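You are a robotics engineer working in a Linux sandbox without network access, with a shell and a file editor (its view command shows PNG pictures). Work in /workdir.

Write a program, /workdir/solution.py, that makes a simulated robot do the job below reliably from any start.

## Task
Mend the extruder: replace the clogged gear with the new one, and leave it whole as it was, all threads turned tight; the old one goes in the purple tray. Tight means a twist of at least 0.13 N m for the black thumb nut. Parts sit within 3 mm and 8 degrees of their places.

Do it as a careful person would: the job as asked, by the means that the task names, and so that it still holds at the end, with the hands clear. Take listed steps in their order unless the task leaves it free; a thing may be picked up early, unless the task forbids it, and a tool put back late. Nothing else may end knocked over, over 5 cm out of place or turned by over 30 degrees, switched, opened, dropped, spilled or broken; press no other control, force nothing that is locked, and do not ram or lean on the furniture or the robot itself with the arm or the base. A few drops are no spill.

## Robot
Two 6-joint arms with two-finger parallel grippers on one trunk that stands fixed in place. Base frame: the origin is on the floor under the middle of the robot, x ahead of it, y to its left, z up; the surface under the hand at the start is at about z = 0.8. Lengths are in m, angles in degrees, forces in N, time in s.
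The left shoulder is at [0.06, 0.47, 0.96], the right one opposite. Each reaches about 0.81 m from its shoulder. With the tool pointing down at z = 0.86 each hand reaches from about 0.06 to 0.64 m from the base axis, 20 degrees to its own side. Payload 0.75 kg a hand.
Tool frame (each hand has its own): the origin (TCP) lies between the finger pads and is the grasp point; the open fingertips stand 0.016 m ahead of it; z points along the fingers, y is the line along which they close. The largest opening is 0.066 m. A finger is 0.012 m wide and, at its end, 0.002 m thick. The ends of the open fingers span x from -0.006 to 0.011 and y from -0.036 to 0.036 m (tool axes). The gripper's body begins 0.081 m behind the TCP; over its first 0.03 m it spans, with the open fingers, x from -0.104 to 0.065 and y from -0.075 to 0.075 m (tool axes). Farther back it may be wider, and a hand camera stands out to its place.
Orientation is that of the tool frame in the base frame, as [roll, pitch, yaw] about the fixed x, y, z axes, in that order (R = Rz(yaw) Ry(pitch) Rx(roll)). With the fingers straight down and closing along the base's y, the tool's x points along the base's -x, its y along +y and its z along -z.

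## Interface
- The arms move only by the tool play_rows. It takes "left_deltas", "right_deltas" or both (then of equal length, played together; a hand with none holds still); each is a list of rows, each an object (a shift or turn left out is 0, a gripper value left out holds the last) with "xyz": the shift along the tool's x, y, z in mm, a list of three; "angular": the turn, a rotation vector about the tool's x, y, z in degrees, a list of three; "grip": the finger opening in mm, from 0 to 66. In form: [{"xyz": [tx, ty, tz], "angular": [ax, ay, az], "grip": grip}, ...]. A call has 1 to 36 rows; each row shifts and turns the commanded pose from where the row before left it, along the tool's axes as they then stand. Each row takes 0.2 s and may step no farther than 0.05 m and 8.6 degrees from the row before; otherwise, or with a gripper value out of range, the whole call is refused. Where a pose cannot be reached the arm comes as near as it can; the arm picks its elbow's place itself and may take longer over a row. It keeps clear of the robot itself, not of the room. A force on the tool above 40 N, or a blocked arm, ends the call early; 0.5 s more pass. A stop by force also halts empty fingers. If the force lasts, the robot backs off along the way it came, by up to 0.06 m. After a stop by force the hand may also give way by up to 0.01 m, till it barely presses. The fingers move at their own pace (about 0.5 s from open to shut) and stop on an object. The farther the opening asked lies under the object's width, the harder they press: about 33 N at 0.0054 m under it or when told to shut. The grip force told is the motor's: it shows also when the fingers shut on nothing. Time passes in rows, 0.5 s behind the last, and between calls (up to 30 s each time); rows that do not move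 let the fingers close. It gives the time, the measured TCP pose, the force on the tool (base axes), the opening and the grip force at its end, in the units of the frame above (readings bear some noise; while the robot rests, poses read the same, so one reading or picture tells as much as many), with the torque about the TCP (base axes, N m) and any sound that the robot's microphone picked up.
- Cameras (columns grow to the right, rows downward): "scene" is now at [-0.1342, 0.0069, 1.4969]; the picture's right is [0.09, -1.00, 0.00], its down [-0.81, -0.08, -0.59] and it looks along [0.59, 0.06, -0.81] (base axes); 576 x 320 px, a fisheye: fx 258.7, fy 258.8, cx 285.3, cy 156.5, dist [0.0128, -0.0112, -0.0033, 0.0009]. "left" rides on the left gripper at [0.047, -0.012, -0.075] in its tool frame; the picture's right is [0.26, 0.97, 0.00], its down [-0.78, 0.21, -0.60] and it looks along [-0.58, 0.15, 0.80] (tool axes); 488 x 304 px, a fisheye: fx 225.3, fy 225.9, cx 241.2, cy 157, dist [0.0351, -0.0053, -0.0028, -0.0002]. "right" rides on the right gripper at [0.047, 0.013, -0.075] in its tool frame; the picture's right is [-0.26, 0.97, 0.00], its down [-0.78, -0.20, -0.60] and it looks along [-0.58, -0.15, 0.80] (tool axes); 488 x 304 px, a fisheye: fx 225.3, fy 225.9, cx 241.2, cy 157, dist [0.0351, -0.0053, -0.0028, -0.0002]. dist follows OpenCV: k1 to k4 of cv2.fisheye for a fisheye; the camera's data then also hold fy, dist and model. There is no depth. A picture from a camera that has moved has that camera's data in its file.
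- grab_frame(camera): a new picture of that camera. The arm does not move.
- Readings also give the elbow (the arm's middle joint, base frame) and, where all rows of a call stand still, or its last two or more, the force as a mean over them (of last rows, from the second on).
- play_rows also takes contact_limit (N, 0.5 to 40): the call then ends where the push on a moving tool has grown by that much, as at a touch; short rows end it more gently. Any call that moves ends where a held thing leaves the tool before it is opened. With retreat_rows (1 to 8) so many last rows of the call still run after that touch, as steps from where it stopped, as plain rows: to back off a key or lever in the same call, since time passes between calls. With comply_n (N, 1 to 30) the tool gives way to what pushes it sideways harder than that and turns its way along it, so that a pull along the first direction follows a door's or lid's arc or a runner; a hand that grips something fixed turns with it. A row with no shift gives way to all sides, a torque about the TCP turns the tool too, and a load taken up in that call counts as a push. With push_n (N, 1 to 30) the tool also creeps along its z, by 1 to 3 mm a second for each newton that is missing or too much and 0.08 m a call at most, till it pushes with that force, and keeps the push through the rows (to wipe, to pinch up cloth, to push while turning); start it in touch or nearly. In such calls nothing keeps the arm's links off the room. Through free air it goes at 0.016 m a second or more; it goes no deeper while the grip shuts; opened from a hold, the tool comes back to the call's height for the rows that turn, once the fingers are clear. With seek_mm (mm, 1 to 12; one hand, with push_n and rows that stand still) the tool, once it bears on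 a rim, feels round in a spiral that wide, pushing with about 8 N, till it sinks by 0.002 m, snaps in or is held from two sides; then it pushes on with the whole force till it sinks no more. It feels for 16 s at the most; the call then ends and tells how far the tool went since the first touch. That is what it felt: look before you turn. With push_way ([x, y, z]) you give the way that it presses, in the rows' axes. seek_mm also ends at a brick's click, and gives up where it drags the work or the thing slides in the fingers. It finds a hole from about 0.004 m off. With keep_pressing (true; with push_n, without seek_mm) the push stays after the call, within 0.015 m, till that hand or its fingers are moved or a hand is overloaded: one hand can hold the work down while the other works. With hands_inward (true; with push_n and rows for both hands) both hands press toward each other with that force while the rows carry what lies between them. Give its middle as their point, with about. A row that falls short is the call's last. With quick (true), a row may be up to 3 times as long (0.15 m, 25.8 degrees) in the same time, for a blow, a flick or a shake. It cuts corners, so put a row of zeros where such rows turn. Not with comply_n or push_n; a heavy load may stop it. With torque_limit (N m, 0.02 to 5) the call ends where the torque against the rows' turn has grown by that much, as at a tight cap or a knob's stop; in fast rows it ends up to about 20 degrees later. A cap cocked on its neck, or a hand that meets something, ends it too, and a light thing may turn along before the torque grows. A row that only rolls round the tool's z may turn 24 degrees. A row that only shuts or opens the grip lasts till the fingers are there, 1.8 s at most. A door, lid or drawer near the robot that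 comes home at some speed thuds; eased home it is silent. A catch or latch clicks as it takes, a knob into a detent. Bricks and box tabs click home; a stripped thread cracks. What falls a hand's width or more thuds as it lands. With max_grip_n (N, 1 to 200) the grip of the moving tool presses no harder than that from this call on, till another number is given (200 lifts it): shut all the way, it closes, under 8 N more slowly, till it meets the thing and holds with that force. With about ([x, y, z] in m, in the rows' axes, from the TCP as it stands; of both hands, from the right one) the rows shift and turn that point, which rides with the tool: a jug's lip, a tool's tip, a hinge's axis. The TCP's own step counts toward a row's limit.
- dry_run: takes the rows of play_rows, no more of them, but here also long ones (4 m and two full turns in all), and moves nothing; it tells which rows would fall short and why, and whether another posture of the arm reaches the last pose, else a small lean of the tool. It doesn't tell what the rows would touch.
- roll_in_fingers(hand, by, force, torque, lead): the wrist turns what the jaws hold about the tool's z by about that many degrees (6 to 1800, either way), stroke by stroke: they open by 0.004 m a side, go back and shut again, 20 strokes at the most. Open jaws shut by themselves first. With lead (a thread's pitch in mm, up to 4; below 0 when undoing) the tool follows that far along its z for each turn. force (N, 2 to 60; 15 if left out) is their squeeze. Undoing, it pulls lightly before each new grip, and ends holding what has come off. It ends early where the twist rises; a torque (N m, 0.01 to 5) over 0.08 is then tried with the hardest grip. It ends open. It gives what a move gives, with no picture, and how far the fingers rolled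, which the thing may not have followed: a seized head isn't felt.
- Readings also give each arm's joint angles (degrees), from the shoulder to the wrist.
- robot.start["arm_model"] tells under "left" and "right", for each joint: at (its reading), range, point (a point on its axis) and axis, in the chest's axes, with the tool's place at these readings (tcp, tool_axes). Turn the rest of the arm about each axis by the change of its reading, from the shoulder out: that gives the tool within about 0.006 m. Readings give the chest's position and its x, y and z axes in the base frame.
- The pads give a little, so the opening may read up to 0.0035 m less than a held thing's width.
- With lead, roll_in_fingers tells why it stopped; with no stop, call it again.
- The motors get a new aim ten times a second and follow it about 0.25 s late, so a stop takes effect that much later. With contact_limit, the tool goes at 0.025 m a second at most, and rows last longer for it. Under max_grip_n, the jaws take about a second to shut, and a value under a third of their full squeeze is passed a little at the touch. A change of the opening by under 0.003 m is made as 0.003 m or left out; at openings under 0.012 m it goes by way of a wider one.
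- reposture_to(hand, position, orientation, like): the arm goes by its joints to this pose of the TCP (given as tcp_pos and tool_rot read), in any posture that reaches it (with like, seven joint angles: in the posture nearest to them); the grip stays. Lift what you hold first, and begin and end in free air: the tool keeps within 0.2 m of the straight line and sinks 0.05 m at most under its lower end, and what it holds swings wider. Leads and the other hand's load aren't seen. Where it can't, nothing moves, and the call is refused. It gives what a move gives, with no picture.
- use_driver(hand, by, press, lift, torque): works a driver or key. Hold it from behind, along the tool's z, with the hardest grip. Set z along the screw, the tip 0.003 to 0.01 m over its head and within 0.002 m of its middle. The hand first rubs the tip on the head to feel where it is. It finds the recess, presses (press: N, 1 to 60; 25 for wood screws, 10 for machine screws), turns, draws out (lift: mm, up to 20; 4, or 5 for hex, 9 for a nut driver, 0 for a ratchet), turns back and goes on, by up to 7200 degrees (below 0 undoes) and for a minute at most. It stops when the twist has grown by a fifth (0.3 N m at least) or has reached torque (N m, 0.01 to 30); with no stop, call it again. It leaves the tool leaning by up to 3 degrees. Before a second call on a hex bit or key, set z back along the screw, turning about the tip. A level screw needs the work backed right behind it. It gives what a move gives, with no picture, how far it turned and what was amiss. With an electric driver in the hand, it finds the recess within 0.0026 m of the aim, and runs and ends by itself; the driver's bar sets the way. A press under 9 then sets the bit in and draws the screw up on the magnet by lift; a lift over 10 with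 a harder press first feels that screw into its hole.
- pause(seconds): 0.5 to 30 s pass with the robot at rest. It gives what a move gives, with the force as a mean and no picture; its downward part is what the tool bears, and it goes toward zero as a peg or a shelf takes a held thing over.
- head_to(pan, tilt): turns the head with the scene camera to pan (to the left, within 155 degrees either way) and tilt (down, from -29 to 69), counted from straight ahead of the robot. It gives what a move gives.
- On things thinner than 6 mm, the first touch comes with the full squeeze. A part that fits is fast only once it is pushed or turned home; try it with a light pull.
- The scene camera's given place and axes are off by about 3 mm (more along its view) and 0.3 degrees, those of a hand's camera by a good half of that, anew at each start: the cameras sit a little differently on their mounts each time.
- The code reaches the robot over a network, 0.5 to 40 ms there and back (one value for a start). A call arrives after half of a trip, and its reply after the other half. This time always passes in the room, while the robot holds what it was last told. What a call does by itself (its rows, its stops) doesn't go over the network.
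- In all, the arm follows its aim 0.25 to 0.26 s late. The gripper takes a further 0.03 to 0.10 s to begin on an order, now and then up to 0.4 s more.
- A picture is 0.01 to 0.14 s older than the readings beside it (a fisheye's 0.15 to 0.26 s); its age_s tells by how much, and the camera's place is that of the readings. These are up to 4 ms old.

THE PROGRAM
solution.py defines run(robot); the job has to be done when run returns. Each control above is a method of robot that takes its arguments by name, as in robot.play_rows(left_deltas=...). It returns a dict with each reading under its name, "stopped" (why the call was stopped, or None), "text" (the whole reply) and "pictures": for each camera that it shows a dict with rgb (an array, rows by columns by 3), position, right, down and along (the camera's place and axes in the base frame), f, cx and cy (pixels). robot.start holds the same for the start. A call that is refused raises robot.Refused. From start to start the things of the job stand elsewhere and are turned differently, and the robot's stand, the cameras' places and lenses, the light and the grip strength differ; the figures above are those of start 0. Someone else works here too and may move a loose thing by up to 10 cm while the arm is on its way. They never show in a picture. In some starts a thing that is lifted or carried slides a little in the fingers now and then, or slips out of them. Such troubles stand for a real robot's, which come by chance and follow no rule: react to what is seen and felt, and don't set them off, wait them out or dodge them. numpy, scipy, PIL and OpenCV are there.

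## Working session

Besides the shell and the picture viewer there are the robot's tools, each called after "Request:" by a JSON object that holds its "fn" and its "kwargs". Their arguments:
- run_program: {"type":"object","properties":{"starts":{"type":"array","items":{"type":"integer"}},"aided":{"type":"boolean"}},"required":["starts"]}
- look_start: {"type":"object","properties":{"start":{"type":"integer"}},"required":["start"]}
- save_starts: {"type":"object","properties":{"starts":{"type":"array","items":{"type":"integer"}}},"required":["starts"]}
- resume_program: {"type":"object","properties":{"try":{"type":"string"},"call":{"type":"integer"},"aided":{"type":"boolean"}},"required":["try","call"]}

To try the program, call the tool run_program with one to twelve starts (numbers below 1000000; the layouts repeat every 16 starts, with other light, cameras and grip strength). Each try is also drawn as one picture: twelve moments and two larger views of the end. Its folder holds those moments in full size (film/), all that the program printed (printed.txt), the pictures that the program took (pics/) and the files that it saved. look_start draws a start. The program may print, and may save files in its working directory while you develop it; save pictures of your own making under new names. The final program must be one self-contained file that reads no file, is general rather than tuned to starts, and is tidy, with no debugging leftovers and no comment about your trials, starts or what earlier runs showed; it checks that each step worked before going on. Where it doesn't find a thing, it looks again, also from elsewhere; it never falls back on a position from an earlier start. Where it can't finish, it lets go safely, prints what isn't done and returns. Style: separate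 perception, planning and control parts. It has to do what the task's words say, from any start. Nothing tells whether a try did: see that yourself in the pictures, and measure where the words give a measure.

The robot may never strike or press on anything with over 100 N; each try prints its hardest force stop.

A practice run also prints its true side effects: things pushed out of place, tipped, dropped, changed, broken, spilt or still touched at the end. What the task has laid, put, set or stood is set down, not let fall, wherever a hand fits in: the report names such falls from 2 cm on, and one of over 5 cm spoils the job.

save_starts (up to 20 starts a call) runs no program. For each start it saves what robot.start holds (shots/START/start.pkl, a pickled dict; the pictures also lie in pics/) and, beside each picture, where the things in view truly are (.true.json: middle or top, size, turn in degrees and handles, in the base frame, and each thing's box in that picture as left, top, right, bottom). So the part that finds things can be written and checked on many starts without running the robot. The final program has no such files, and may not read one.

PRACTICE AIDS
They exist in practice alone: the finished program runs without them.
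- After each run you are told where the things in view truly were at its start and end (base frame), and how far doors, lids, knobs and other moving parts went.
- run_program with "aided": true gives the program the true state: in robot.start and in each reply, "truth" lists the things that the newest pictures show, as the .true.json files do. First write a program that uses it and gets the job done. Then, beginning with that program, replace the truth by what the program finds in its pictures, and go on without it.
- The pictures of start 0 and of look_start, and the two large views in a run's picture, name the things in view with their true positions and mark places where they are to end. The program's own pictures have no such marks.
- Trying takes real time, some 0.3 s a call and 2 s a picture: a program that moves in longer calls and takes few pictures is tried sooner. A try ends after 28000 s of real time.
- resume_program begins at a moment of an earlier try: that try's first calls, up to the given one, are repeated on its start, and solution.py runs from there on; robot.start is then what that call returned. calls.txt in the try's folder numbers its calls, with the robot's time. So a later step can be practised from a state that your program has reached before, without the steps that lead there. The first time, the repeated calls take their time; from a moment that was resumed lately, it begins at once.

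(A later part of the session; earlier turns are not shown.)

```bash
cd /workdir; cat src/a_geometry.py src/b_solids.py src/c_models.py
```

```text
"""Replaces the clogged gear of the extruder and screws it together again.

Lengths are in mm and angles in degrees. A pose is a 4 x 4 matrix.
"""
import cv2
import numpy as np
from scipy import ndimage
from scipy.spatial import ConvexHull
from scipy.spatial.transform import Rotation


# ---------------------------------------------------------------- geometry

def turn(vector):
    """Rotation matrix of a rotation vector."""
    return cv2.Rodrigues(np.radians(np.asarray(vector, float)))[0]


def turn_vector(rotation):
    return np.degrees(Rotation.from_matrix(rotation).as_rotvec())


def frame(rotation=np.eye(3), position=(0, 0, 0)):
    pose = np.eye(4)
    pose[:3, :3], pose[:3, 3] = rotation, position
    return pose


def shift(x=0., y=0., z=0.):
    return frame(position=(x, y, z))


def spin(angle):
    return frame(turn([0, 0, angle]))


def inverse(pose):
    return frame(pose[:3, :3].T, -pose[:3, :3].T @ pose[:3, 3])


def apply(pose, points):
    return np.asarray(points, float) @ pose[:3, :3].T + pose[:3, 3]


def norm(vectors):
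    return np.linalg.norm(vectors, axis=-1)


def unit(vectors):
    return vectors / np.maximum(norm(vectors), 1e-12)[..., None]


def wrap(angle, period=360):
    return (angle + period / 2) % period - period / 2


def bearing(vector):
    return np.degrees(np.arctan2(vector[1], vector[0]))


def heading(angle):
    return np.array([np.cos(np.radians(angle)), np.sin(np.radians(angle))])


def yaw_of(pose):
    return bearing(pose[:2, 0])


def angle_between(a, b):
    return np.degrees(np.arctan2(norm(np.cross(a, b)), np.dot(a, b)))


def swing(a, b):
    """The smallest rotation that takes direction a to direction b."""
    return turn(unit(np.cross(a, b)) * angle_between(a, b))


def nearest_rotation(matrix):
    u, _, vt = np.linalg.svd(np.array(matrix, float))
    return u @ vt


def difference(a, b):
    """Shift and rotation vector from pose b to pose a."""
    return np.r_[a[:3, 3] - b[:3, 3], turn_vector(a[:3, :3] @ b[:3, :3].T)]


# ---------------------------------------------------------------- perception: shapes

class Block:
    """A convex solid of one colour."""

    def __init__(self, corners, colour, sharp=True):
        corners = np.array(corners, float)
        self.colour, self.sharp = colour, sharp
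        self.corners, self.middle = corners, corners.mean(0)
        self.planes = np.unique(ConvexHull(corners).equations.round(6) + 0., axis=0)
        on = abs(corners @ self.planes[:, :3].T + self.planes[:, 3]) < 1e-3
        self.lines = [(corners[i], corners[j]) for i in range(len(corners)) for j in range(i)
                      if (on[i] & on[j]).sum() >= 2]

    def hit(self, eye, rays):
        slope = rays @ self.planes[:, :3].T
        slope[abs(slope) < 1e-9] = 1e-9
        reach = -(self.planes[:, :3] @ eye + self.planes[:, 3]) / slope
        enter = np.where(slope < 0, reach, -np.inf).max(1)
        leave = np.where(slope > 0, reach, np.inf).min(1)
        return np.where((enter < leave) & (enter > 0), enter, np.inf)

    def edges(self, eye, step):
        points, ways = [], []
        for a, b in self.lines:
            count = int(norm(b - a) / step)
            points.append(np.linspace(a, b, count + 2)[1:-1])
            ways.append(np.tile(unit(b - a), (count, 1)))
        return np.vstack(points), np.vstack(ways)


class Rod:
    """An upright cylinder of one colour."""

    def __init__(self, x, y, diameter, low, high, colour, sharp=True):
        self.colour, self.sharp = colour, sharp
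        self.middle = np.array([x, y, (low + high) / 2])
        self.radius, self.ends = diameter / 2, (low, high)
        self.corners = np.array([[*(self.middle[:2] + self.radius * heading(angle)), z]
                                 for angle in range(0, 360, 45) for z in self.ends])

    def hit(self, eye, rays):
        off = eye[:2] - self.middle[:2]
        a, b = np.maximum((rays[:, :2] ** 2).sum(1), 1e-12), rays[:, :2] @ off
        square = b * b - a * (off @ off - self.radius ** 2)
        root = np.sqrt(np.maximum(square, 0))
        climb = np.where(abs(rays[:, 2]) < 1e-9, 1e-9, rays[:, 2])
        caps = [(z - eye[2]) / climb for z in self.ends]
        enter = np.maximum((-b - root) / a, np.minimum(*caps))
        leave = np.minimum((-b + root) / a, np.maximum(*caps))
        return np.where((square > 0) & (enter < leave) & (enter > 0), enter, np.inf)

    def edges(self, eye, step):
        angles = np.linspace(0, 360, max(10, int(2 * np.pi * self.radius / step)), endpoint=False)
        rim, along = self.middle[:2] + self.radius * heading(angles).T, heading(angles + 90).T
        near = self.ends[int(eye[2] > self.middle[2])]
        ends = self.ends if self.ends[1] - self.ends[0] > .1 else [near]
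        points = [np.c_[rim, 0 * angles + z] for z in ends]
        ways = [np.c_[along, 0 * angles] for _ in ends]
        off = eye[:2] - self.middle[:2]
        if norm(off) > 1.1 * self.radius:
            heights = np.linspace(*self.ends, int((self.ends[1] - self.ends[0]) / step) + 2)[1:-1]
            for side in (-1, 1):
                angle = bearing(off) + side * np.degrees(np.arccos(self.radius / norm(off)))
                foot = self.middle[:2] + self.radius * heading(angle)
                points.append(np.c_[np.tile(foot, (len(heights), 1)), heights])
                ways.append(np.tile([0., 0, 1], (len(heights), 1)))
        return np.vstack(points), np.vstack(ways)


def box(xs, ys, zs, colour, sharp=True):
    return Block([(x, y, z) for x in xs for y in ys for z in zs], colour, sharp)


def square(side, bevel, zs, colour, sharp=True):
    a, b = side / 2, side / 2 - bevel
    return Block([(i * x, j * y, z) for x, y in ((a, b), (b, a)) for i in (-1, 1) for j in (-1, 1) for z in zs],
                 colour, sharp)


def disc(x, y, diameter, z, colour):
    return Rod(x, y, diameter, z, z + .02, colour)


# ---------------------------------------------------------------- perception: the things of the job

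WOOD, RED, WHITE, BLACK = (140, 100, 76), (140, 27, 22), (205, 188, 175), (45, 40, 39)
ALLOY, PURPLE = (145, 128, 122), (125, 40, 110)
STEEL, BRASS, SOOT, VOID, SHADE = (170, 155, 150), (190, 140, 45), (65, 55, 45), (14, 12, 11), (100, 90, 85)

TABLE = 800.                                  # height of the table top
STUDS = ((15.5, 15.5), (-15.5, -15.5))        # the extruder's frame: on the table, under its shaft
GEAR_SEAT, COVER_SEAT, NUT_SEAT, STUD_TOP = 44., 65., 73., 78.
LEVER = np.array([17., -45., 48.])            # middle of the lever's end; the lever points along -y


def motor_solids(flank=False):
    """The motor with its drive, as it shows from above or, with its flank, from the side."""
    if flank:
        solids = [square(42, 4, (0, 9), ALLOY, False), square(41, 4, (9, 31), BLACK), square(42, 4, (31, 40), ALLOY, False),
                  box((-13, 13), (-20.7, -20.5), (13, 27), WHITE), square(42, 2.2, (40, 43.8), RED)]
    else:
        solids = [square(42, 5, (0, 40), WOOD, False), square(42.2, 2.2, (42, 43), RED)]
    solids += [box((13, 20.8), (-19, 8), (43, 46), RED), box((13.8, 20.3), (-45.3, -18.5), (45, 51.4), RED),
              box((-1.5, 9), (12.5, 21), (43, 53), RED, False), box((1, 7), (21, 29), (45.5, 51.5), WOOD, False),
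              Rod(13.8, 0, 10.8, 48, 52.4, STEEL)]
    for x, y in STUDS:
        solids += [Rod(x, y, 8.6, 43, COVER_SEAT, RED), Rod(x, y, 4.5, COVER_SEAT, STUD_TOP, STEEL)]
    return solids


def shaft_solids():
    return [Rod(0, 0, 5, 43, 62, STEEL)]


def gear_solids(colour, x=0, y=0, z=0):
    return [Rod(x, y, 14.9, z, z + 20, colour)]


def cover_solids(z=0, holes=True):
    return [square(42, .3, (z, z + 8), WHITE)] + [disc(x, y, 5.5, z + 8, SHADE) for x, y in STUDS if holes]


def nut_solids(x=0, y=0, z=0):
    return [Rod(x, y, 19.8, z + 3.3, z + 13, BLACK), Rod(x, y, 9, z, z + 3.3, BLACK, False),
            disc(x, y, 5.2, z + 13, VOID)]


def tray_solids():
    return [box((-55, 55), (-40, 40), (0, 22), PURPLE)]


def finger_solids(opening, back=-50):
    """The two wedges of the gripper in the tool's frame, as far back as asked."""
    share = (17 - back) / 47
    tip = [(x, y, 17) for x in (-1.8, 8.4) for y in (.4, 1.7)]
    root = [(x, y, back) for x in (-1.8 - 15.2 * share, 8.4 + 9.2 * share) for y in (.4 + 3.9 * share, 1.7 + 22 * share)]
    return [Block([(x, side * (y + opening / 2), z) for x, y, z in tip + root], BLACK) for side in (-1, 1)]
```

```bash
cd /workdir; cat src/d_fit.py src/e_find.py
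```

```text
# ---------------------------------------------------------------- perception: pictures

class Picture:
    """A fisheye picture with the pose of its camera and the bodies that ride in front of it."""

    def __init__(self, data, pose=None, riders=()):
        self.rgb = np.asarray(data['rgb']).astype(np.float32)
        self.height, self.width = self.rgb.shape[:2]
        self.focus = np.array([data['f'], data['fy']])
        self.centre = np.array([data['cx'], data['cy']])
        self.lens = np.array(data['dist'])
        self.pose = camera_pose(data) if pose is None else pose
        self.riders = list(riders)
        self.log = np.log(cv2.GaussianBlur(self.rgb, (0, 0), .6) + 8)

    def bend(self, angle):
        return angle * np.polyval([*self.lens[::-1], 1], angle ** 2)

    def project(self, points):
        seen = apply(inverse(self.pose), points)
        off = np.maximum(norm(seen[..., :2]), 1e-9)
        return seen[..., :2] * (self.bend(np.arctan2(off, seen[..., 2])) / off)[..., None] * self.focus + self.centre

    def rays(self, pixels):
        flat = (np.asarray(pixels, float) - self.centre) / self.focus
        bent = angle = np.maximum(norm(flat), 1e-9)
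        for _ in range(5):
            angle = angle * bent / self.bend(angle)
        rays = np.concatenate([flat * (np.sin(angle) / bent)[..., None], np.cos(angle)[..., None]], -1)
        return rays @ self.pose[:3, :3].T

    def on_level(self, pixels, z):
        rays, eye = self.rays(pixels), self.pose[:3, 3]
        return eye + rays * ((z - eye[2]) / np.minimum(rays[..., 2], -1e-3))[..., None]

    def holds(self, pixels, margin=5):
        inside = (pixels > margin) & (pixels < [self.width - margin, self.height - margin])
        return inside.all(-1) & (norm(pixels - self.centre) < .49 * self.width - margin)

    @staticmethod
    def sample(image, pixels):
        pixels = pixels.astype(np.float32)
        return cv2.remap(image, pixels[..., 0], pixels[..., 1], cv2.INTER_LINEAR, borderMode=cv2.BORDER_REPLICATE)

    def cast(self, bodies, rays):
        """Distance to the first solid along each ray, and its number (the last number: none)."""
        reach = []
        for solids, pose in bodies:
            eye, turned = apply(inverse(pose), self.pose[:3, 3]), rays @ pose[:3, :3]
            reach += [solid.hit(eye, turned) for solid in solids]
        reach = np.array(reach + [np.full(len(rays), 1e9)])
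        return reach.min(0), reach.argmin(0)


def camera_pose(data):
    axes = nearest_rotation([data['right'], data['down'], data['along']]).T
    return frame(axes, 1000 * np.array(data['position']))


class Outline:
    """Points on the visible edges of a body, with the change of colour expected across each."""

    def __init__(self, picture, solids, pose, others=(), spacing=2.5):
        bodies = [(solids, pose), *others, *picture.riders]
        every = [solid for group, _ in bodies for solid in group]
        eye = apply(inverse(pose), picture.pose[:3, 3])
        pieces = [s.edges(eye, spacing * norm(s.middle - eye) / picture.focus[0]) for s in solids if s.sharp]
        points, ways = (np.vstack(piece) for piece in zip(*pieces))
        sight = apply(pose, points) - picture.pose[:3, 3]
        seen = picture.cast(bodies, unit(sight))[0] > norm(sight) - .3
        points, ways = points[seen], ways[seen]
        pixels = picture.project(apply(pose, points))
        normals = unit(picture.project(apply(pose, points + .01 * ways)) - pixels)[:, ::-1] * [-1, 1]
        beside = np.vstack([pixels + step * normals for step in (-2.2, -.4, .4, 2.2)])
        found = picture.cast(bodies, picture.rays(beside))[1].reshape(4, -1)
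        shades = np.log(np.array([solid.colour for solid in every] + [WOOD]) + 8.)[found]
        change = shades[2] - shades[1]
        clean = (shades[0] == shades[1]).all(1) & (shades[2] == shades[3]).all(1)
        own = (found[1] < len(solids)) | (found[2] < len(solids))
        keep = clean & own & (norm(change) > .45) & picture.holds(pixels)
        if picture.riders and len(points):
            ring = np.vstack([pixels + 3 * heading(angle) for angle in (0, 90, 180, 270)])
            covered = picture.cast(picture.riders, picture.rays(ring))[0] < 1e8
            keep &= ~covered.reshape(4, -1).any(0)
        self.points, self.pixels, self.normals, self.change = points[keep], pixels[keep], normals[keep], change[keep]
        self.picture = picture

    def __len__(self):
        return len(self.points)

    def contrast(self, pixels, gap=1.2):
        """The share of the expected change that shows across each of its pixels (one row a point)."""
        step, log = gap * self.normals[:, None], self.picture.log
        change = Picture.sample(log, pixels + step) - Picture.sample(log, pixels - step)
        return (change * self.change[:, None]).sum(-1) / (self.change ** 2).sum(-1)[:, None]

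    def best_slide(self, radius):
        """The slide in the picture that lays the most points on fitting edges, and their share."""
        steps = np.arange(-radius, radius + .1, 1.5)
        slides = np.stack(np.meshgrid(steps, steps), -1).reshape(-1, 2)
        score = np.clip(self.contrast(self.pixels[:, None] + slides, 1.6) / .45, -.3, 1).mean(0)
        return slides[score.argmax()], score.max()

    def measure(self, radius):
        """How far along its normal each point's edge lies, and how clear that edge is."""
        steps = np.arange(-radius, radius + .01, .5)
        contrast = self.contrast(self.pixels[:, None] + steps[:, None] * self.normals[:, None])
        best = (np.minimum(contrast, 1.2) * (1 - .3 * (steps / radius) ** 2)).argmax(1)
        offset, clear = steps[best], np.clip((contrast[np.arange(len(self)), best] - .1) / .25, 0, 1)
        across = np.linspace(-2.2, 2.2, 12)
        for _ in range(2):
            line = self.pixels[:, None] + (offset[:, None] + across)[..., None] * self.normals[:, None]
            colours = Picture.sample(self.picture.rgb, line)
            jump = colours[:, -1] - colours[:, 0]
            share = ((colours - colours[:, :1]) * jump[:, None]).sum(-1) / ((jump ** 2).sum(-1)[:, None] + 1)
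            offset = offset + np.clip(4.4 * (.5 - np.clip(share, 0, 1).mean(1)), -.7, .7)
        return offset, clear


def slide_onto(picture, solids, pose, radius, yaws=(0,), others=()):
    """The pose, moved within the level it stands on and turned by one of the yaws, that suits the picture best."""
    best, best_score = pose, -1
    for yaw in yaws:
        turned = pose @ spin(yaw)
        outline = Outline(picture, solids, turned, others, 3.5)
        if len(outline) >= 8:
            slide, score = outline.best_slide(radius)
            if score > best_score:
                middle = apply(turned, outline.points.mean(0))
                eye, ray = picture.pose[:3, 3], picture.rays(picture.project(middle) + slide)
                reach = (middle - eye)[2] / ray[2] if ray[2] < -.6 else norm(middle - eye)
                best, best_score = shift(*eye + reach * ray - middle) @ turned, score
    return best, best_score


def fit(picture, solids, pose, doubt, radii=(5, 3, 2, 1.5), others=(), prior=None):
    """Draws a body's pose onto the edges in the picture.

    The doubt (three shifts and three turns in the body's axes) says how far it may be from the prior.
    Gives the pose and the share of its outline that was found.
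    """
    prior = pose if prior is None else prior
    pivot = shift(*np.mean([solid.middle for solid in solids if solid.sharp], 0))
    stiffness = np.diag(1 / np.array(doubt, float) ** 2)
    share = 0.

    def moved(base, step):
        return base @ pivot @ frame(turn(step[3:]), step[:3]) @ inverse(pivot)

    for radius in radii:
        outline = Outline(picture, solids, pose, others)
        if len(outline) < 8:
            return pose, 0.
        offset, clear = outline.measure(radius)

        def misses(trial):
            return ((picture.project(apply(trial, outline.points)) - outline.pixels) * outline.normals).sum(1) - offset

        start = misses(pose)
        slopes = np.array([(misses(moved(pose, .01 * axis)) - start) / .01 for axis in np.eye(6)]).T
        away = difference(inverse(prior @ pivot) @ pose @ pivot, np.eye(4))
        step = np.zeros(6)
        for scale in radius * np.array([1, .5, .3, .25, .25]):
            weight = clear / (1 + ((start + slopes @ step) / scale) ** 2) ** 2 / (.25 * radius + .3) ** 2
            step = -np.linalg.solve(slopes.T @ (weight[:, None] * slopes) + stiffness,
                                    slopes.T @ (weight * start) + stiffness @ away)
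        pose = moved(pose, step)
        share = np.mean(clear * (abs(start + slopes @ step) < .9))
    return pose, share


# ---------------------------------------------------------------- perception: finding things on the table

def tints(colours, wood):
    """How much lighter, redder and yellower than the table's wood the colours are."""
    change = np.log(np.asarray(colours, np.float32) + 8) - np.log(np.asarray(wood, np.float32) + 8)
    return change @ np.array([[.15, 1, 0], [.15, -1, 1], [.15, 0, -1]], np.float32)


class TopView:
    """A picture laid out flat on a level, as tints on a square grid."""

    def __init__(self, picture, middle, radius, level, cell):
        self.picture, self.cell = picture, cell
        steps = np.arange(-radius, radius + .1, cell)
        xs, ys = np.meshgrid(middle[0] + steps, middle[1] + steps, indexing='ij')
        self.points = np.stack([xs, ys, 0 * xs + level], -1)
        pixels = picture.project(self.points)
        self.seen = picture.holds(pixels) & ~self.covers(picture.riders)
        colours = Picture.sample(picture.rgb, pixels)
        shown = colours[self.seen]
        brown = shown[(shown[:, 0] > 1.12 * shown[:, 1]) & (shown[:, 1] > 1.05 * shown[:, 2])]
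        bright = brown[brown[:, 0] >= .6 * np.percentile(brown[:, 0], 90)] if len(brown) > 20 else [WOOD]
        self.tints = tints(colours, np.median(bright, 0)) * self.seen[..., None]

    def first_hits(self, bodies, points):
        rays = unit(points.reshape(-1, 3) - self.picture.pose[:3, 3])
        return self.picture.cast(bodies, rays)[1].reshape(points.shape[:2])

    def covers(self, bodies):
        return self.first_hits(bodies, self.points) < sum(len(solids) for solids, _ in bodies)

    def blank(self, bodies, margin=5):
        """Leaves out what is known already."""
        covered = ndimage.binary_dilation(self.covers(bodies), iterations=int(margin / self.cell) + 1)
        self.seen &= ~covered
        self.tints[covered] = 0

    def likeness(self, solids, pose, size):
        """For each cell, how like the body the view is if the body stands there."""
        half = int(size / self.cell)
        steps = self.cell * np.arange(-half, half + 1)
        patch = np.stack(np.meshgrid(pose[0, 3] + steps, pose[1, 3] + steps, self.points[0, 0, 2], indexing='ij'), -1)
        hits = self.first_hits([(solids, pose)], patch[:, :, 0])
        blur = .8 * norm(pose[:3, 3] - self.picture.pose[:3, 3]) / self.picture.focus[0] / self.cell
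        model = cv2.GaussianBlur(tints([solid.colour for solid in solids] + [WOOD], WOOD)[hits], (0, 0), blur)
        window = ndimage.binary_dilation(hits < len(solids), iterations=int(6 / self.cell)).astype(np.float32)

        def summed(image, kernel):
            return cv2.filter2D(np.ascontiguousarray(image), -1, kernel, borderType=cv2.BORDER_CONSTANT)

        shared = sum(summed(self.tints[..., i], model[..., i].copy()) for i in range(3))
        return 2 * shared / ((model ** 2).sum() + summed((self.tints ** 2).sum(-1), window) + 1e-6)

    def best_places(self, solids, pose, size, yaws=(0,), count=3):
        """The poses that suit the view best, with their likeness; the body keeps its height and tilt."""
        turned = [pose @ spin(yaw) for yaw in yaws]
        scores = np.array([self.likeness(solids, trial, size) for trial in turned])
        places = []
        for _ in range(count):
            k, i, j = np.unravel_index(scores.argmax(), scores.shape)
            places.append((shift(*(self.points[i, j, :2] - pose[:2, 3])) @ turned[k], scores[k, i, j]))
            scores[:, norm(self.points - self.points[i, j]) < .6 * size] = -1
        return places


def candidates(picture, solids, guess, radius, period, known=(), count=3):
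    """Where a body may stand within the radius of a guess, the likeliest place first; period 0 means round."""
    corners = np.vstack([solid.corners for solid in solids])
    level = guess[2, 3] + .8 * corners[:, 2].max()
    size = norm(corners[:, :2]).max() + .6 * corners[:, 2].max() + 8
    cell = float(np.clip(.7 * norm(guess[:3, 3] - picture.pose[:3, 3]) / picture.focus[0], 1.2, 2.5))
    view = TopView(picture, guess[:2, 3], radius + size / 2, level, cell)
    view.blank(known)
    found = []
    for pose, _ in view.best_places(solids, guess, size, range(0, max(period, 1), 15), count):
        near = TopView(picture, pose[:2, 3], size + 20, level, cell)
        near.blank(known)
        found += near.best_places(solids, pose, size, range(-12, 13, 3) if period else (0,), 1)
    return sorted(found, key=lambda place: -place[1])
```

```bash
cd /workdir; cat src/g_arm.py dev/h.py dev/mk.sh
```

```text
# ---------------------------------------------------------------- control: the arms

class Trouble(Exception):
    """A step did not work out."""


class Chain:
    """The kinematics of one arm; its last joint counts against the tool's z."""

    def __init__(self, start, side):
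        model = start['arm_model'][side]
        self.joints = [i for i, axis in enumerate(model['axis']) if np.any(axis)]
        chest = frame(nearest_rotation(start['chest axes']).T, 1000 * np.array(start['chest position']))
        self.sense = np.r_[np.ones(5), -np.sign(np.dot(model['axis'][-1], model['tool_axes'][2]))]
        self.home = self.sense * np.array(model['at'], float)[self.joints]
        self.limits = np.sort(self.sense * np.array(model['range'], float)[self.joints].T, 0)
        self.axes = self.sense[:, None] * unit(np.array(model['axis'], float)[self.joints]) @ chest[:3, :3].T
        self.points = apply(chest, 1000 * np.array(model['point'])[self.joints])
        self.tool = chest @ frame(nearest_rotation(model['tool_axes']).T, 1000 * np.array(model['tcp']))
        self.shoulder = self.points[1]

    def forward(self, angles):
        """The tool's pose and how it changes with each joint."""
        pose, axes, points = np.eye(4), [], []
        for axis, point, angle in zip(self.axes, self.points, angles - self.home):
            axes.append(pose[:3, :3] @ axis)
            points.append(apply(pose, point))
            rotation = turn(axis * angle)
            pose = pose @ frame(rotation, point - rotation @ point)
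        pose = pose @ self.tool
        return pose, np.hstack([np.radians(np.cross(axes, pose[:3, 3] - points)), axes]).T

    def solve(self, pose, angles):
        """The joint angles for a pose, next to the given ones; None where there are none."""
        for _ in range(60):
            now, slopes = self.forward(angles)
            miss = difference(pose, now)
            if abs(miss).max() < 1e-3:
                return angles
            step = np.linalg.solve(slopes.T @ slopes + 1e-4 * np.eye(6), slopes.T @ miss)
            angles = angles + step / max(1, abs(step).max() / 20)
        return None

    def solve_rolled(self, pose, angles, roll):
        """The same for the pose's place and z axis, with the last joint at the given angle."""
        now = self.forward(angles)[0]
        found = self.solve(frame(swing(now[:3, 2], pose[:3, 2]) @ now[:3, :3], pose[:3, 3]), angles)
        return None if found is None else np.r_[found[:5], roll]

    def allows(self, angles):
        return angles is not None and angles[2] > LEAST_ELBOW and \
            bool(((angles > self.limits[0] + 3) & (angles < self.limits[1] - 3)).all())


LEAST_ELBOW = 20.
GAINS = np.array([55, 265, 227, 15, 37, 10.4])                           # N m for each radian of lag
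LAG = np.array([[-.28, -1.1, -.35, -.2, -.4, -.35], [.28, .2, .55, .2, 0, .35]])   # going down, going up


class Arm:
    """One arm, steered by its joints so that the lag which friction leaves in each can be made up for."""

    def __init__(self, robot, side):
        self.robot, self.side = robot, side
        self.chain = Chain(robot.start, side)
        self.trim = np.zeros(3)
        self.take(robot.start)
        self.aim, self.aim_angles = self.pose, self.angles
        self.mount = inverse(self.pose) @ camera_pose(robot.start['pictures'][side])
        self.mount_error = np.zeros(3)

    def take(self, reading):
        """Keeps a reading, with the joint angles made finer by the tool's pose."""
        side = self.side
        self.pose = frame(Rotation.from_euler('xyz', reading[side + '_tool_rot'], degrees=True).as_matrix(),
                          1000 * np.array(reading[side + '_tcp_pos']))
        angles = self.chain.sense * np.array(reading[side + '_joint angles'], float)[self.chain.joints]
        pose, slopes = self.chain.forward(angles)
        weight = np.array([.6, .6, .6, 1, 1, 1])
        self.angles = angles + np.linalg.lstsq(np.vstack([weight[:, None] * slopes, np.eye(6)]),
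                                               np.r_[weight * difference(self.pose, pose), np.zeros(6)], rcond=None)[0]
        self.opening = 1000 * reading[side + '_width']
        self.force = np.array(reading[side + '_contact_force'])
        self.torque = np.array(reading[side + '_ft_torque'])
        self.stopped = reading.get('stopped')

    def play(self, rows, **options):
        """Plays rows and keeps track of the aim; says whether they all ran."""
        for first in range(0, len(rows), 36):
            reply = self.robot.play_rows(**{self.side + '_deltas': rows[first:first + 36]}, **options)
            self.take(reply)
            if self.stopped or 'commanded pose is now the measured' in reply['text']:
                self.aim, self.aim_angles = self.pose, self.angles
                return False
        return True

    def steer(self, path, still=2, **options):
        """Aims the joints at one set of angles after the other."""
        rows = []
        for angles in path:
            goal = self.chain.forward(angles)[0]
            step = difference(inverse(self.aim) @ goal, np.eye(4))
            count = int(max(norm(step[:3]) / 48, norm(step[3:]) / 8.4)) + 1
            for i in range(count):
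                rows.append({'xyz': (turn(-step[3:] * i / count) @ step[:3] / count).tolist(),
                             'angular': (step[3:] / count).tolist()})
            self.aim, self.aim_angles = goal, angles
        return self.play(rows + [{}] * still, **options)

    def follow(self, path, still=2, **options):
        """Takes the joints along a path, each led by its lag."""
        last, lag, led = self.angles, LAG.mean(0), []
        for angles in path:
            lag = np.where(angles > last + .03, LAG[1], np.where(angles < last - .03, LAG[0], lag))
            last = np.where(abs(angles - last) > .03, angles, last)
            led.append(angles + lag)
        return self.steer(led, still, **options)

    def angles_for(self, pose, roll=None):
        """Joint angles for a pose, or for its place and z axis at the given roll; None out of reach."""
        angles = self.chain.solve_rolled(pose, self.angles, roll or 0.)
        if angles is not None and roll is None:
            angles[5] = wrap(-yaw_of(inverse(self.chain.forward(angles)[0]) @ pose))
        return angles if self.chain.allows(angles) else None

    def plan(self, poses, roll=None, step=25.):
        """Joint angles along straight lines through the poses, with the last joint turning evenly."""
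        begin, angles, path = self.pose, self.angles, []
        for pose in poses:
            goal = self.angles_for(pose, roll)
            if goal is None:
                raise Trouble('a place is out of the %s arm\'s reach' % self.side)
            way, lean = pose[:3, 3] - begin[:3, 3], turn_vector(swing(begin[:3, 2], pose[:3, 2]))
            count = int(max(norm(way) / step, norm(lean) / 6, abs(goal[5] - angles[5]) / 6)) + 1
            for share, last in zip(np.arange(1, count + 1) / count, np.linspace(angles[5], goal[5], count + 1)[1:]):
                between = frame(turn(lean * share) @ begin[:3, :3], begin[:3, 3] + way * share)
                angles = self.chain.solve_rolled(between, angles, last)
                if angles is None:
                    raise Trouble('a way is out of the %s arm\'s reach' % self.side)
                path.append(angles)
            begin = pose
        return path

    def move(self, *poses, roll=None, step=25., still=2, **options):
        """Takes the TCP through the poses; a long roll is made first, on the spot."""
        goal = self.angles_for(poses[0], roll)
        if goal is not None and abs(goal[5] - self.angles[5]) > 40:
            self.roll(goal[5] - self.angles[5], still=0)
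        return self.follow(self.plan(poses, roll, step), still, **options)

    def land(self, pose, roll=None, rise=9., free=True, **options):
        """Comes down on a pose, each joint always from the same side, and learns what it still misses by."""
        goal = shift(*self.trim) @ pose
        aside = 2.5 * heading(bearing(pose[:3, 3] - self.chain.shoulder) + 90)
        top = shift(*aside, rise) @ goal
        self.move(top, roll=roll, still=0)
        done = self.move(shift(z=.65 * rise) @ goal, goal, roll=roll, step=3.5, **options)
        miss = np.clip(pose[:3, 3] - self.pose[:3, 3], -3, 3) * [1, 1, free]
        self.trim = np.clip(self.trim + .75 * miss, -4, 4)
        return done

    def roll(self, angle, pace=23.9, still=2, **options):
        """Turns the last joint alone; with the tool down, positive is anticlockwise from above."""
        count = int(abs(angle) / pace) + 1
        self.aim, self.aim_angles = self.aim @ spin(-angle), self.aim_angles + np.eye(6)[5] * angle
        return self.play([{'angular': [0, 0, -angle / count]}] * count + [{}] * still, **options)

    def press(self, force, still=1):
        """Bears down with about this force from where the arm stands, and with none sideways."""
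        load = self.chain.forward(self.angles)[1][2] * -force * 180 / np.pi / 1000
        return self.steer([self.angles + LAG.mean(0) + np.degrees(load / GAINS)], still)

    def grip(self, opening, **options):
        return self.play([{'grip': opening}], **options)

    def picture(self):
        """A new picture, placed in the frame of this arm's readings, and the tool's pose with it."""
        data = self.robot.grab_frame(camera=self.side)['pictures'][self.side]
        tool = camera_pose(data) @ inverse(self.mount)
        picture = Picture(data, tool @ shift(*-self.mount_error) @ self.mount, [(finger_solids(self.opening), tool)])
        picture.tool = tool
        return picture

    def calibrate(self):
        """Finds how the camera sits on its mount, from where the fingers show."""
        picture = self.picture()
        picture.riders = []
        pose, share = fit(picture, finger_solids(self.opening, -30), picture.tool, (2.5, 2.5, 2.5, .01, .01, .01),
                          (10, 6, 4, 2, 2))
        if share > .4:
            self.mount_error = self.mount_error + (inverse(picture.tool) @ pose)[:3, 3]


# ---- dev harness
import pickle,os,time
np.set_printoptions(suppress=True,linewidth=200,precision=1)
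LOG=[];DEV=dict(calls=0,truth={},last=None)
class Spy:
    def __init__(s,r):
        s._r=r;s.start=r.start;s.Refused=r.Refused;s._see(r.start)
        if 'arm_model' not in s.start or len(s.start.get('pictures') or {})<3:
            base=pickle.load(open('/workdir/shots/0/start.pkl','rb'));s.start=dict(s.start);s.start['pictures']=dict(s.start.get('pictures') or {})
            s.start.setdefault('arm_model',base['arm_model'])
            for h in ('left','right'):
                T=lambda q:frame(Rotation.from_euler('xyz',q[h+'_tool_rot'],degrees=True).as_matrix(),1000*np.array(q[h+'_tcp_pos']))
                c=T(s.start)@inverse(T(base))@camera_pose(base['pictures'][h])
                s.start['pictures'].setdefault(h,dict(position=c[:3,3]/1000,right=c[:3,0],down=c[:3,1],along=c[:3,2]))
    def _see(s,a):
        k={}
        for t in a.get('truth') or []:
            if 'centre' in t: k.setdefault(t['name'],[]).append(t)
        DEV['truth'].update(k);DEV['now']=k
        if 'clock' in a: DEV['last']=a
    def __getattr__(s,n):
        f=getattr(s._r,n)
        def g(**kw):
            a=f(**kw);DEV['calls']+=1;s._see(a)
            ex=[l for l in a.get('text','').split('\n') if 'sound' in l.lower() or 'heard' in l.lower()]
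            if a.get('stopped') or ex: print('   !!',DEV['calls'],a.get('stopped'),ex)
            return a
        return g
def brief(*names):
    out=[]
    for n,ts in DEV['now'].items():
        if any(k in n for k in names or ('gear','nut','extruder')):
            for t in ts: out.append('%s%s y%d t%d'%(n.split()[0][:3]+n.split()[-1][:3],tuple(int(round(v*1000)) for v in np.array(t['centre'])-[0,0,.8]),t['yaw'],t['tilt']))
    return ' '.join(out).replace(', ',',')
def say(*a): print('[%d %.0f]'%(DEV['calls'],DEV['last']['clock']),*a)
_picture=Arm.picture
def _pic(s,tag=''):
    p=_picture(s);p.n=len(LOG)
    LOG.append(dict(tag=tag,side=s.side,rgb=p.rgb.astype(np.uint8),f=p.focus,c=p.centre,lens=p.lens,pose=p.pose,tool=p.tool,opening=s.opening,truth=DEV['now'],call=DEV['calls'],fits=[]));return p
Arm.picture=_pic
def dump(): pickle.dump(LOG,open('log.pkl','wb'))
def arm_state(a): return {k:getattr(a,k) for k in ('aim','aim_angles','trim','mount','mount_error')}
def keep(name,**state): pickle.dump(dict(call=DEV['calls'],**state),open('ck_%s.pkl'%name,'wb'));print('CHECKPOINT',name,DEV['calls'])
def restore(path): d=pickle.load(open('/workdir/runs/'+path,'rb'));DEV['calls']=d['call'];return d
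def guarded(f):
    def run(robot):
        try: f(Spy(robot))
        finally: dump()
    return run
#!/bin/sh
# mk.sh [dev files...]: library + harness + experiment
cd /workdir; f=""; for n in "$@"; do f="$f dev/$n.py"; done; cat src/[a-g]_*.py dev/h.py $f > solution.py; python3 -m py_compile solution.py
```

```bash
cd /workdir; cat dev/w.py; echo ------; cat dev/e18.py; echo -----; cat dev/lib.py dev/show.py
```

```text
DOWN=frame(np.diag([-1.,1,-1]))
def seen(p,solids,T,doubt,others=(),radii=(5,3,2,1.5),prior=None):
    T,sh=fit(p,solids,T,doubt,radii,others,prior);LOG[p.n]['fits'].append(Outline(p,solids,T,others).pixels);return T,sh
class W: pass
def look(w,tag,D=(3,3,2,.4,.4,3),GD=(1,1,1,.5,.5,.01)):
    p=w.L.picture(tag);o=[(w.held,p.tool@w.G)] if w.held else []
    w.M,s1=seen(p,w.on,w.M,D,o);s2=0
    if w.held:
        g,s2=seen(p,w.held,p.tool@w.G,GD,[(w.on,w.M)]);w.G=inverse(p.tool)@g;rel=inverse(w.M)@g
    else: rel=inverse(w.M)@p.tool@DOWN
    say(tag,'%.2f %.2f'%(s1,s2),'G',w.G[:3,3],'rel',rel[:3,3],rel[:2,2]*57.3,'%.1f'%yaw_of(rel),'F',w.L.force,'%.2f'%w.L.torque[2],brief(*w.names));return rel
def far(w,tag,solids,T,yaws=(0,),D=(5,5,2,.5,.5,5),r=25):
    p=w.L.picture(tag);T,sc=slide_onto(p,solids,T,r,yaws);T,sh=seen(p,solids,T,D);say(tag,'%.2f %.2f'%(sc,sh),T[:3,3],yaw_of(T).round(1));return T
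def pick(w,solids,T,h,opening,roll=None,D=(5,5,2,.5,.5,5)):
    L=w.L;L.move(shift(z=max(0,930-L.pose[2,3]))@L.pose,T@shift(z=130)@DOWN,roll=roll);L.grip(opening);T=far(w,'hi',solids,T,D=D)
    L.move(T@shift(z=55)@DOWN,roll=roll);T=far(w,'mid',solids,T,D=D,r=12)
    for k in range(3):
        L.land(T@shift(z=h)@DOWN,roll,still=3);T=far(w,'low',solids,T,D=D,r=3);G=inverse(L.pose)@T
        if abs(G[0,3])<.7 and abs(G[2,3]-h)<1.2: break
    L.grip(0);G[1,3]=0;w.G=G;w.held=solids;say('gripped',L.opening,G[:3,3]);L.move(shift(z=30)@L.pose,shift(z=125-h)@L.pose)
def insert(w,place,z0,depth,roll=None,GD=(1,1,1,.5,.5,.01),tol=.7):
    L=w.L;at=lambda z:w.M@place@shift(z=z)@inverse(w.G)
    L.move(at(z0+30),roll=roll);look(w,'over',GD=GD,D=(5,5,3,.5,.5,3))
    for k in range(3):
        L.land(at(z0+3),roll,still=3);rel=inverse(place)@look(w,'hover',GD=GD)
        if norm(rel[:2,3])<1.2: break
    for k in range(6):
        L.land(at(z0-depth),roll,free=False,still=3,rise=9+depth);rel=inverse(place)@look(w,'peck',GD=GD)
        if (rel[2,3]<z0-2 if depth>3 else norm(rel[:2,3])<tol): return True
        L.move(shift(z=5+depth)@L.pose,still=0)
def nutlook(w,i,tag):
    p=w.L.picture(tag);x,y=STUDS[i];nuts=[s for k,z in w.nz.items() for s in nut_solids(*STUDS[k],z)];y0=yaw_of(w.M)
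    T,sh=fit(p,w.on+nuts,w.M,(3,3,2,.4,.4,4))
    if sh<.7: T,_=slide_onto(p,w.on+nuts,w.M,15,range(-60,61,6))
    w.M,s1=seen(p,w.on+nuts,T,(3,3,2,.4,.4,4))
    rest=w.on+[s for k,z in w.nz.items() if k!=i for s in nut_solids(*STUDS[k],z)]
    n,s2=seen(p,nut_solids(),w.M@shift(x,y,w.nz[i]),(.1,.1,2,.01,.01,.01),[(rest,w.M)]);w.nz[i]=(inverse(w.M)@n)[2,3]
    rel=inverse(w.M@shift(x,y))@p.tool@DOWN
    say(tag,'%.2f %.2f nz %.2f dyaw %.1f'%(s1,s2,w.nz[i],wrap(yaw_of(w.M)-y0)),'tool',rel[:3,3],rel[:2,2]*57.3,'F',w.L.force,'%.2f'%w.L.torque[2],brief(*w.names));return rel
def regrip(w,i,roll):
    L=w.L;x,y=STUDS[i];L.roll(roll-L.angles[5],still=2);nutlook(w,i,'back')
    L.land(w.M@shift(x,y,w.nz[i]+20.5)@DOWN,roll,rise=6,still=0);L.grip(0)
def about(w,i,tag,yaws):
    p=w.L.picture(tag);x,y=STUDS[i];S=shift(x,y);nuts=[s for k,z in w.nz.items() for s in nut_solids(*STUDS[k],z)];best=(-1,None)
    for a in yaws:
        T,sc=slide_onto(p,w.on+nuts,w.M@S@spin(a)@inverse(S),12)
        if sc>best[0]: best=(sc,T)
    w.M,s1=seen(p,w.on+nuts,best[1],(3,3,2,.4,.4,4));say(tag,'%.2f %.2f'%(best[0],s1),w.M[:3,3],'%.1f'%yaw_of(w.M),'F',w.L.force,'%.2f'%w.L.torque[2],brief(*w.names))
def level_hand(b,pitch): return spin(b)@frame(turn([0,pitch-90,0]))@DOWN
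------
@guarded
def run(robot):
    L=Arm(robot,'left');R=Arm(robot,'right');out=dict(start={k:v for k,v in robot.start.items() if k!='pictures'})
    R.move(shift(310,-400,1080)@DOWN,roll=0,step=40,still=0);L.move(shift(310,400,1080)@DOWN,roll=0,step=40,still=0)
    a=robot.head_to(pan=3,tilt=52);out['head_pics']=list(a['pictures'])
    a=robot.grab_frame(camera='scene');out['scene']=a['pictures']['scene'];out['truth']=a['truth']
    L.calibrate();R.calibrate();out['mounts']=(L.mount_error,R.mount_error)
    T=DEV['truth'];c=1000*np.array(T['extruder cover'][0]['centre']);g=1000*np.array(T['new gear'][0]['centre'])
    for p,z in ((c,1010),(g,950)):
        d=p[:2]-L.chain.shoulder[:2];xy=L.chain.shoulder[:2]+unit(d)*min(norm(d),540)
        L.move(shift(*xy,1010)@DOWN,shift(*xy,z)@DOWN,roll=0,step=40,still=3);L.picture('h')
    pickle.dump(out,open('survey.pkl','wb'))
-----
import sys,pickle,glob,time
sys.path.insert(0,'/workdir/dev')
for f in ('a_geometry','b_solids','c_models','d_fit','e_find'): exec(open('/workdir/src/%s.py'%f).read())
from plot import grid,plot
np.set_printoptions(suppress=True,precision=2,linewidth=180)
def tool(r,h): return frame(Rotation.from_euler('xyz',r[h+'_tool_rot'],degrees=True).as_matrix(),1000*np.array(r[h+'_tcp_pos']))
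def mm(T): T=T.copy();T[:3,3]*=1000;return T
def overlay(pic,items,crop=(150,0,330,170),sc=2.8,tag='',gamma=.7):
    x0,y0,x1,y1=crop
    M=np.array([[sc,0,-sc*x0],[0,sc,-sc*y0]],float)
    im=cv2.warpAffine((255*(pic.rgb[:,:,::-1]/255)**gamma).astype(np.uint8),M,(int((x1-x0)*sc),int((y1-y0)*sc)),flags=cv2.INTER_CUBIC)
    for px,c in zip(items,[(0,255,0),(255,100,0),(0,255,255),(255,0,255)]):
        for p in px@M[:,:2].T+M[:,2]: cv2.circle(im,tuple(np.round(p*16).astype(int)),14,c,-1,cv2.LINE_AA,4)
    cv2.putText(im,tag,(3,14),0,.5,(0,255,255));return im
def save(ims,n): cv2.imwrite('/workdir/dev/a.png',grid(ims,n))
def logged(l):
    p=Picture(dict(rgb=l['rgb'],f=l['f'][0],fy=l['f'][1],cx=l['c'][0],cy=l['c'][1],dist=l['lens']),l['pose'],[(finger_solids(l['opening']),l['tool'])]);p.tool=l['tool'];return p
def load(run): return pickle.load(open(glob.glob('/workdir/runs/%s*/log.pkl'%run)[0],'rb'))
import sys
exec(open('/workdir/dev/lib.py').read())
L=load(sys.argv[1]);idx=eval('np.arange(len(L))[%s]'%sys.argv[2])
x0,y0,x1,y1,sc,n=eval(sys.argv[3]) if len(sys.argv)>3 else (140,10,340,190,1.9,4)
save([overlay(logged(L[i]),L[i]['fits'][-3:] if len(sys.argv)<5 else [],(x0,y0,x1,y1),sc,'%d %s'%(i,L[i]['tag'])) for i in idx],n)
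```

```bash
cd /workdir; cat dev/e14.py; echo ------; cat dev/e15.py; echo -----; cat dev/e16.py; echo ------; cat dev/e17.py
```

```text
DOWN=frame(np.diag([-1.,1,-1]))
def seen(p,solids,T,doubt,others=(),radii=(5,3,2,1.5),prior=None):
    T,sh=fit(p,solids,T,doubt,radii,others,prior);LOG[p.n]['fits'].append(Outline(p,solids,T,others).pixels);return T,sh
class W: pass
def look(w,tag,D=(3,3,2,1,1,3),GD=(1,1,1,.5,.5,.01)):
    p=w.L.picture(tag);o=[(w.held,p.tool@w.G)] if w.held else []
    w.M,s1=seen(p,w.on,w.M,D,o);s2=0
    if w.held:
        g,s2=seen(p,w.held,p.tool@w.G,GD,[(w.on,w.M)]);w.G=inverse(p.tool)@g;rel=inverse(w.M)@g
    else: rel=inverse(w.M)@p.tool@DOWN
    say(tag,'%.2f %.2f'%(s1,s2),'G',w.G[:3,3],'rel',rel[:3,3],rel[:2,2]*57.3,'%.1f'%yaw_of(rel),'F',w.L.force,'%.2f'%w.L.torque[2],brief(*w.names));return rel
def far(w,tag,solids,T,yaws=(0,),D=(5,5,2,.5,.5,5),r=40):
    p=w.L.picture(tag);T,sc=slide_onto(p,solids,T,r,yaws);T,sh=seen(p,solids,T,D);say(tag,'%.2f %.2f'%(sc,sh),T[:3,3],yaw_of(T).round(1));return T
def pick(w,solids,T,h,opening,roll=None,D=(5,5,2,.5,.5,5)):
    L=w.L;L.move(shift(z=max(0,930-L.pose[2,3]))@L.pose,T@shift(z=130)@DOWN,roll=roll);L.grip(opening);T=far(w,'hi',solids,T,D=D)
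    L.move(T@shift(z=55)@DOWN,roll=roll);T=far(w,'mid',solids,T,D=D,r=12)
    for k in range(3):
        L.land(T@shift(z=h)@DOWN,roll,still=3);T=far(w,'low',solids,T,D=D,r=3);G=inverse(L.pose)@T
        if abs(G[0,3])<.7 and abs(G[2,3]-h)<1.2: break
    L.grip(0);G[1,3]=0;w.G=G;w.held=solids;say('gripped',L.opening,G[:3,3]);L.move(shift(z=30)@L.pose,shift(z=125-h)@L.pose)
def insert(w,place,z0,depth,roll=None,GD=(1,1,1,.5,.5,.01),tol=.7):
    L=w.L;at=lambda z:w.M@place@shift(z=z)@inverse(w.G)
    L.move(at(z0+30),roll=roll);look(w,'over',GD=GD,D=(5,5,3,1,1,3))
    for k in range(3):
        L.land(at(z0+3),roll,still=3);rel=inverse(place)@look(w,'hover',GD=GD)
        if norm(rel[:2,3])<1.2: break
    for k in range(6):
        L.land(at(z0-depth),roll,free=False,still=3,rise=9+depth);rel=inverse(place)@look(w,'peck',GD=GD)
        if (rel[2,3]<z0-2 if depth>3 else norm(rel[:2,3])<tol): return True
        L.move(shift(z=5+depth)@L.pose,still=0)
@guarded
def run(robot):
    ck=restore('018_start7/ck_gear.pkl');L=Arm(robot,'left');ck['L'].pop('lag');vars(L).update(ck['L'])
    w=W();w.L=L;w.M=ck['M'];w.G=ck['G'];w.held=gear_solids(SOOT);w.on=motor_solids()+shaft_solids();w.names=('clog','motor')
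    insert(w,spin(yaw_of(inverse(w.M)@L.pose@w.G)),62,4.5)
    L.move(w.M@shift(z=41)@spin(yaw_of(inverse(w.M)@L.pose@w.G))@inverse(w.G),step=4);look(w,'seated')
    L.press(0);L.grip(26);w.held=None;w.on=motor_solids()+gear_solids(SOOT,z=44);look(w,'open')
    w.names=('extruder',);level=w.M[:3,:3]@turn([0,0,-yaw_of(w.M)]);z=w.M[2,3]
    pick(w,cover_solids(),frame(level,(430,207,z))@spin(-10+90),18.5,56)
    w.held=[square(42,.3,(0,8),WHITE)]
    insert(w,spin(90),78,4.5,GD=(1,1,1,.5,.5,1))
    L.move(w.M@shift(z=62)@spin(90)@inverse(w.G),step=4);look(w,'seated',GD=(1,1,1,.5,.5,1))
    L.press(0);L.grip(56);w.held=None;w.on+=cover_solids(65,False);L.move(shift(z=25)@L.pose);look(w,'open')
    keep('cover',L=arm_state(L),M=w.M)
    w.names=('nut','motor')
    pick(w,nut_solids(),frame(level,(380,219,z)),20.5,36,roll=150)
    x,y=STUDS[0];insert(w,shift(x,y),77.5,2,roll=150)
    keep('nut',L=arm_state(L),M=w.M,G=w.G)
    L.press(5)
    for k in range(4): L.roll(-75);look(w,'turn')
    L.press(0);L.grip(34);w.held=None;look(w,'open')
------
@guarded
def run(robot):
    ck=restore('021_start7/ck_cover.pkl');L=Arm(robot,'left');vars(L).update(ck['L'])
    w=W();w.L=L;w.M=ck['M'];w.G=np.eye(4);w.held=None;w.on=motor_solids()+gear_solids(SOOT,z=44)+cover_solids(65,False);w.names=('nut','motor');w.nz={}
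    L.move(w.M@shift(z=125)@spin(180)@DOWN);look(w,'lvl',(3,3,2,1,1,3));L.move(w.M@shift(z=125)@spin(90)@DOWN);look(w,'lvl')
    for i,spot,off in ((0,(331,218),0),(1,(381,218),2)):
        level=w.M[:3,:3]@turn([0,0,-yaw_of(w.M)]);z=w.M[2,3];x,y=STUDS[i]
        pick(w,nut_solids(),frame(level,(*spot,z)),20.5,36,roll=150)
        base=w.on;w.on=base+[s for k,z in w.nz.items() for s in nut_solids(*STUDS[k],z)]
        at=lambda z:w.M@shift(x+off,y,z)@inverse(w.G)
        L.move(at(105),roll=150);look(w,'over',D=(5,5,3,.5,.5,3))
        for k in range(2): L.land(at(82),150,still=3);look(w,'hover')
        L.land(at(75.5),150,free=False,still=3,rise=11);look(w,'touch')
        L.press(7);L.roll(-45);look(w,'turned');L.press(0);L.grip(34);w.held=None;w.on=base;w.nz[i]=77.5
        nutlook(w,i,'open');total=45
        for k in range(5):
            regrip(w,i,150);L.press(9);f=L.force[2];L.roll(-300,still=0);total+=300;print('  total',total,f,L.force,L.torque[2]);L.press(0,0);L.grip(34)
        for k in range(4):
            regrip(w,i,150);L.press(9);y0=yaw_of(w.M)
            for j in range(5):
                L.roll(-60);total+=60;nutlook(w,i,'t%d'%total)
                if wrap(yaw_of(w.M)-y0)<-12: break
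            L.press(0,0);L.grip(34)
            if wrap(yaw_of(w.M)-y0)<-12: break
        L.move(shift(z=30)@L.pose);nutlook(w,i,'done')
        keep('nut%d'%i,L=arm_state(L),M=w.M,nz=w.nz)
-----
@guarded
def run(robot):
    ck=restore('022_start7/ck_nut0.pkl');L=Arm(robot,'left');vars(L).update(ck['L']);R=Arm(robot,'right')
    w=W();w.L=L;w.M=ck['M'];w.G=np.eye(4);w.held=None;w.on=motor_solids()+gear_solids(SOOT,z=44)+cover_solids(65,False);w.names=('nut','motor');w.nz={0:73.}
    x,y=STUDS[0];S=shift(x,y);about(w,0,'find',range(-120,1,6))
    L.move(w.M@shift(x,y,115)@DOWN,roll=-60);about(w,0,'over',[0])
    L.land(w.M@shift(x,y,93.5)@DOWN,-60);L.grip(0);L.press(0)
    want=shift(345,120,w.M[2,3])@spin(-26);way=(want@S)[:3,3]-(w.M@S)[:3,3];way[2]=0
    j1=L.angles[0];L.move(shift(*way)@L.pose,roll=-60,step=5);w.M=shift(*way)@w.M@S@spin(L.angles[0]-j1)@inverse(S);about(w,0,'dragged',range(-12,13,6))
    d=wrap(-26-yaw_of(w.M));L.roll(d,pace=8);w.M=w.M@S@spin(d)@inverse(S);about(w,0,'turned %d'%d,range(-100,13,6))
    L.grip(34);L.move(shift(z=50)@L.pose);about(w,0,'up',[0])
    keep('placed',L=arm_state(L),M=w.M)
    flat=shift(*w.M[:2,3],800)@spin(yaw_of(w.M))
    R.calibrate();say(R.mount_error,R.angles)
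    R.move(shift(250,-170,960)@level_hand(yaw_of(flat)+90,60));say(R.angles)
    for back,z,pitch in ((130,110,30),(100,75,18),(75,68,16)):
        R.move(flat@shift(17,-back,z)@level_hand(90,pitch),step=12,still=3);p=R.picture('side');LOG[-1]['M']=flat
        LOG[-1]['fits'].append(Outline(p,w.on+nut_solids(x,y,73),flat).pixels);say(R.angles,(inverse(flat)@R.pose)[:3,3],R.force)
    L.picture('left');keep('near',L=arm_state(L),R=arm_state(R),M=w.M)
    cv2.imwrite('scene.png',robot.grab_frame(camera='scene')['pictures']['scene']['rgb'][:,:,::-1])
------
@guarded
def run(robot):
    ck=restore('023_start7/ck_near.pkl');L=Arm(robot,'left');vars(L).update(ck['L']);R=Arm(robot,'right');vars(R).update(ck['R'])
    w=W();w.L=L;w.M=ck['M'];w.G=np.eye(4);w.held=None;w.on=motor_solids()+gear_solids(SOOT,z=44)+cover_solids(65,False);w.names=('nut','motor');w.nz={0:73.}
    x,y=STUDS[0];side=motor_solids(True)+gear_solids(SOOT,z=44)+cover_solids(65,False)+nut_solids(x,y,73)
    N=shift(*w.M[:2,3],800)@spin(yaw_of(w.M));R.grip(34)
    def rlook(tag,search=False):
        nonlocal N
        p=R.picture(tag)
        if search: N,sc=slide_onto(p,side,N,35,range(-12,13,4))
        N,sh=seen(p,side,N,(8,8,8,4,8,5) if search else (3,3,3,1,1,2),radii=(6,4,3,2,1.5));rel=inverse(N)@p.tool
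        say(tag,'%.2f'%sh,N[:3,3],turn_vector(N[:3,:3]),'tcp',rel[:3,3],turn_vector(rel[:3,:3]@level_hand(90,16)[:3,:3].T),R.opening,'F',R.force,R.torque*100,brief('motor'))
    rlook('first',True)
    for back,z in ((62,60),(48,56),(39,53.5),(39,53.5)):
        T=N@shift(17,-back,z)@level_hand(90,16);R.move(shift(*R.trim)@T,step=6,still=3);R.trim+=.7*(T[:3,3]-R.pose[:3,3]);rlook('near')
    R.grip(0);rlook('gripped');R.press(0);rlook('relaxed')
    L.move(w.M@shift(x,y,120)@spin(90+50)@DOWN);about(w,0,'over',[0])
    L.land(w.M@shift(x,y,93.5)@spin(90+50)@DOWN);about(w,0,'at',[0]);L.grip(0);L.press(5)
    keep('held',L=arm_state(L),R=arm_state(R),M=w.M,N=N);j0=L.angles[5]
    for k in range(24):
        L.roll(-5,still=3);R.take(DEV['last']);t=L.torque[2];a=L.angles[5]-j0;lag=L.aim_angles[5]-L.angles[5]
        print('%d a %.1f lag %.2f Tz %.3f'%(5*k+5,a,lag,t),'F',L.force,'RT',R.torque*100,R.force,R.opening,end=' ')
        if k%2: about(w,0,'t',[0])
        else: print()
    rlook('end')
```

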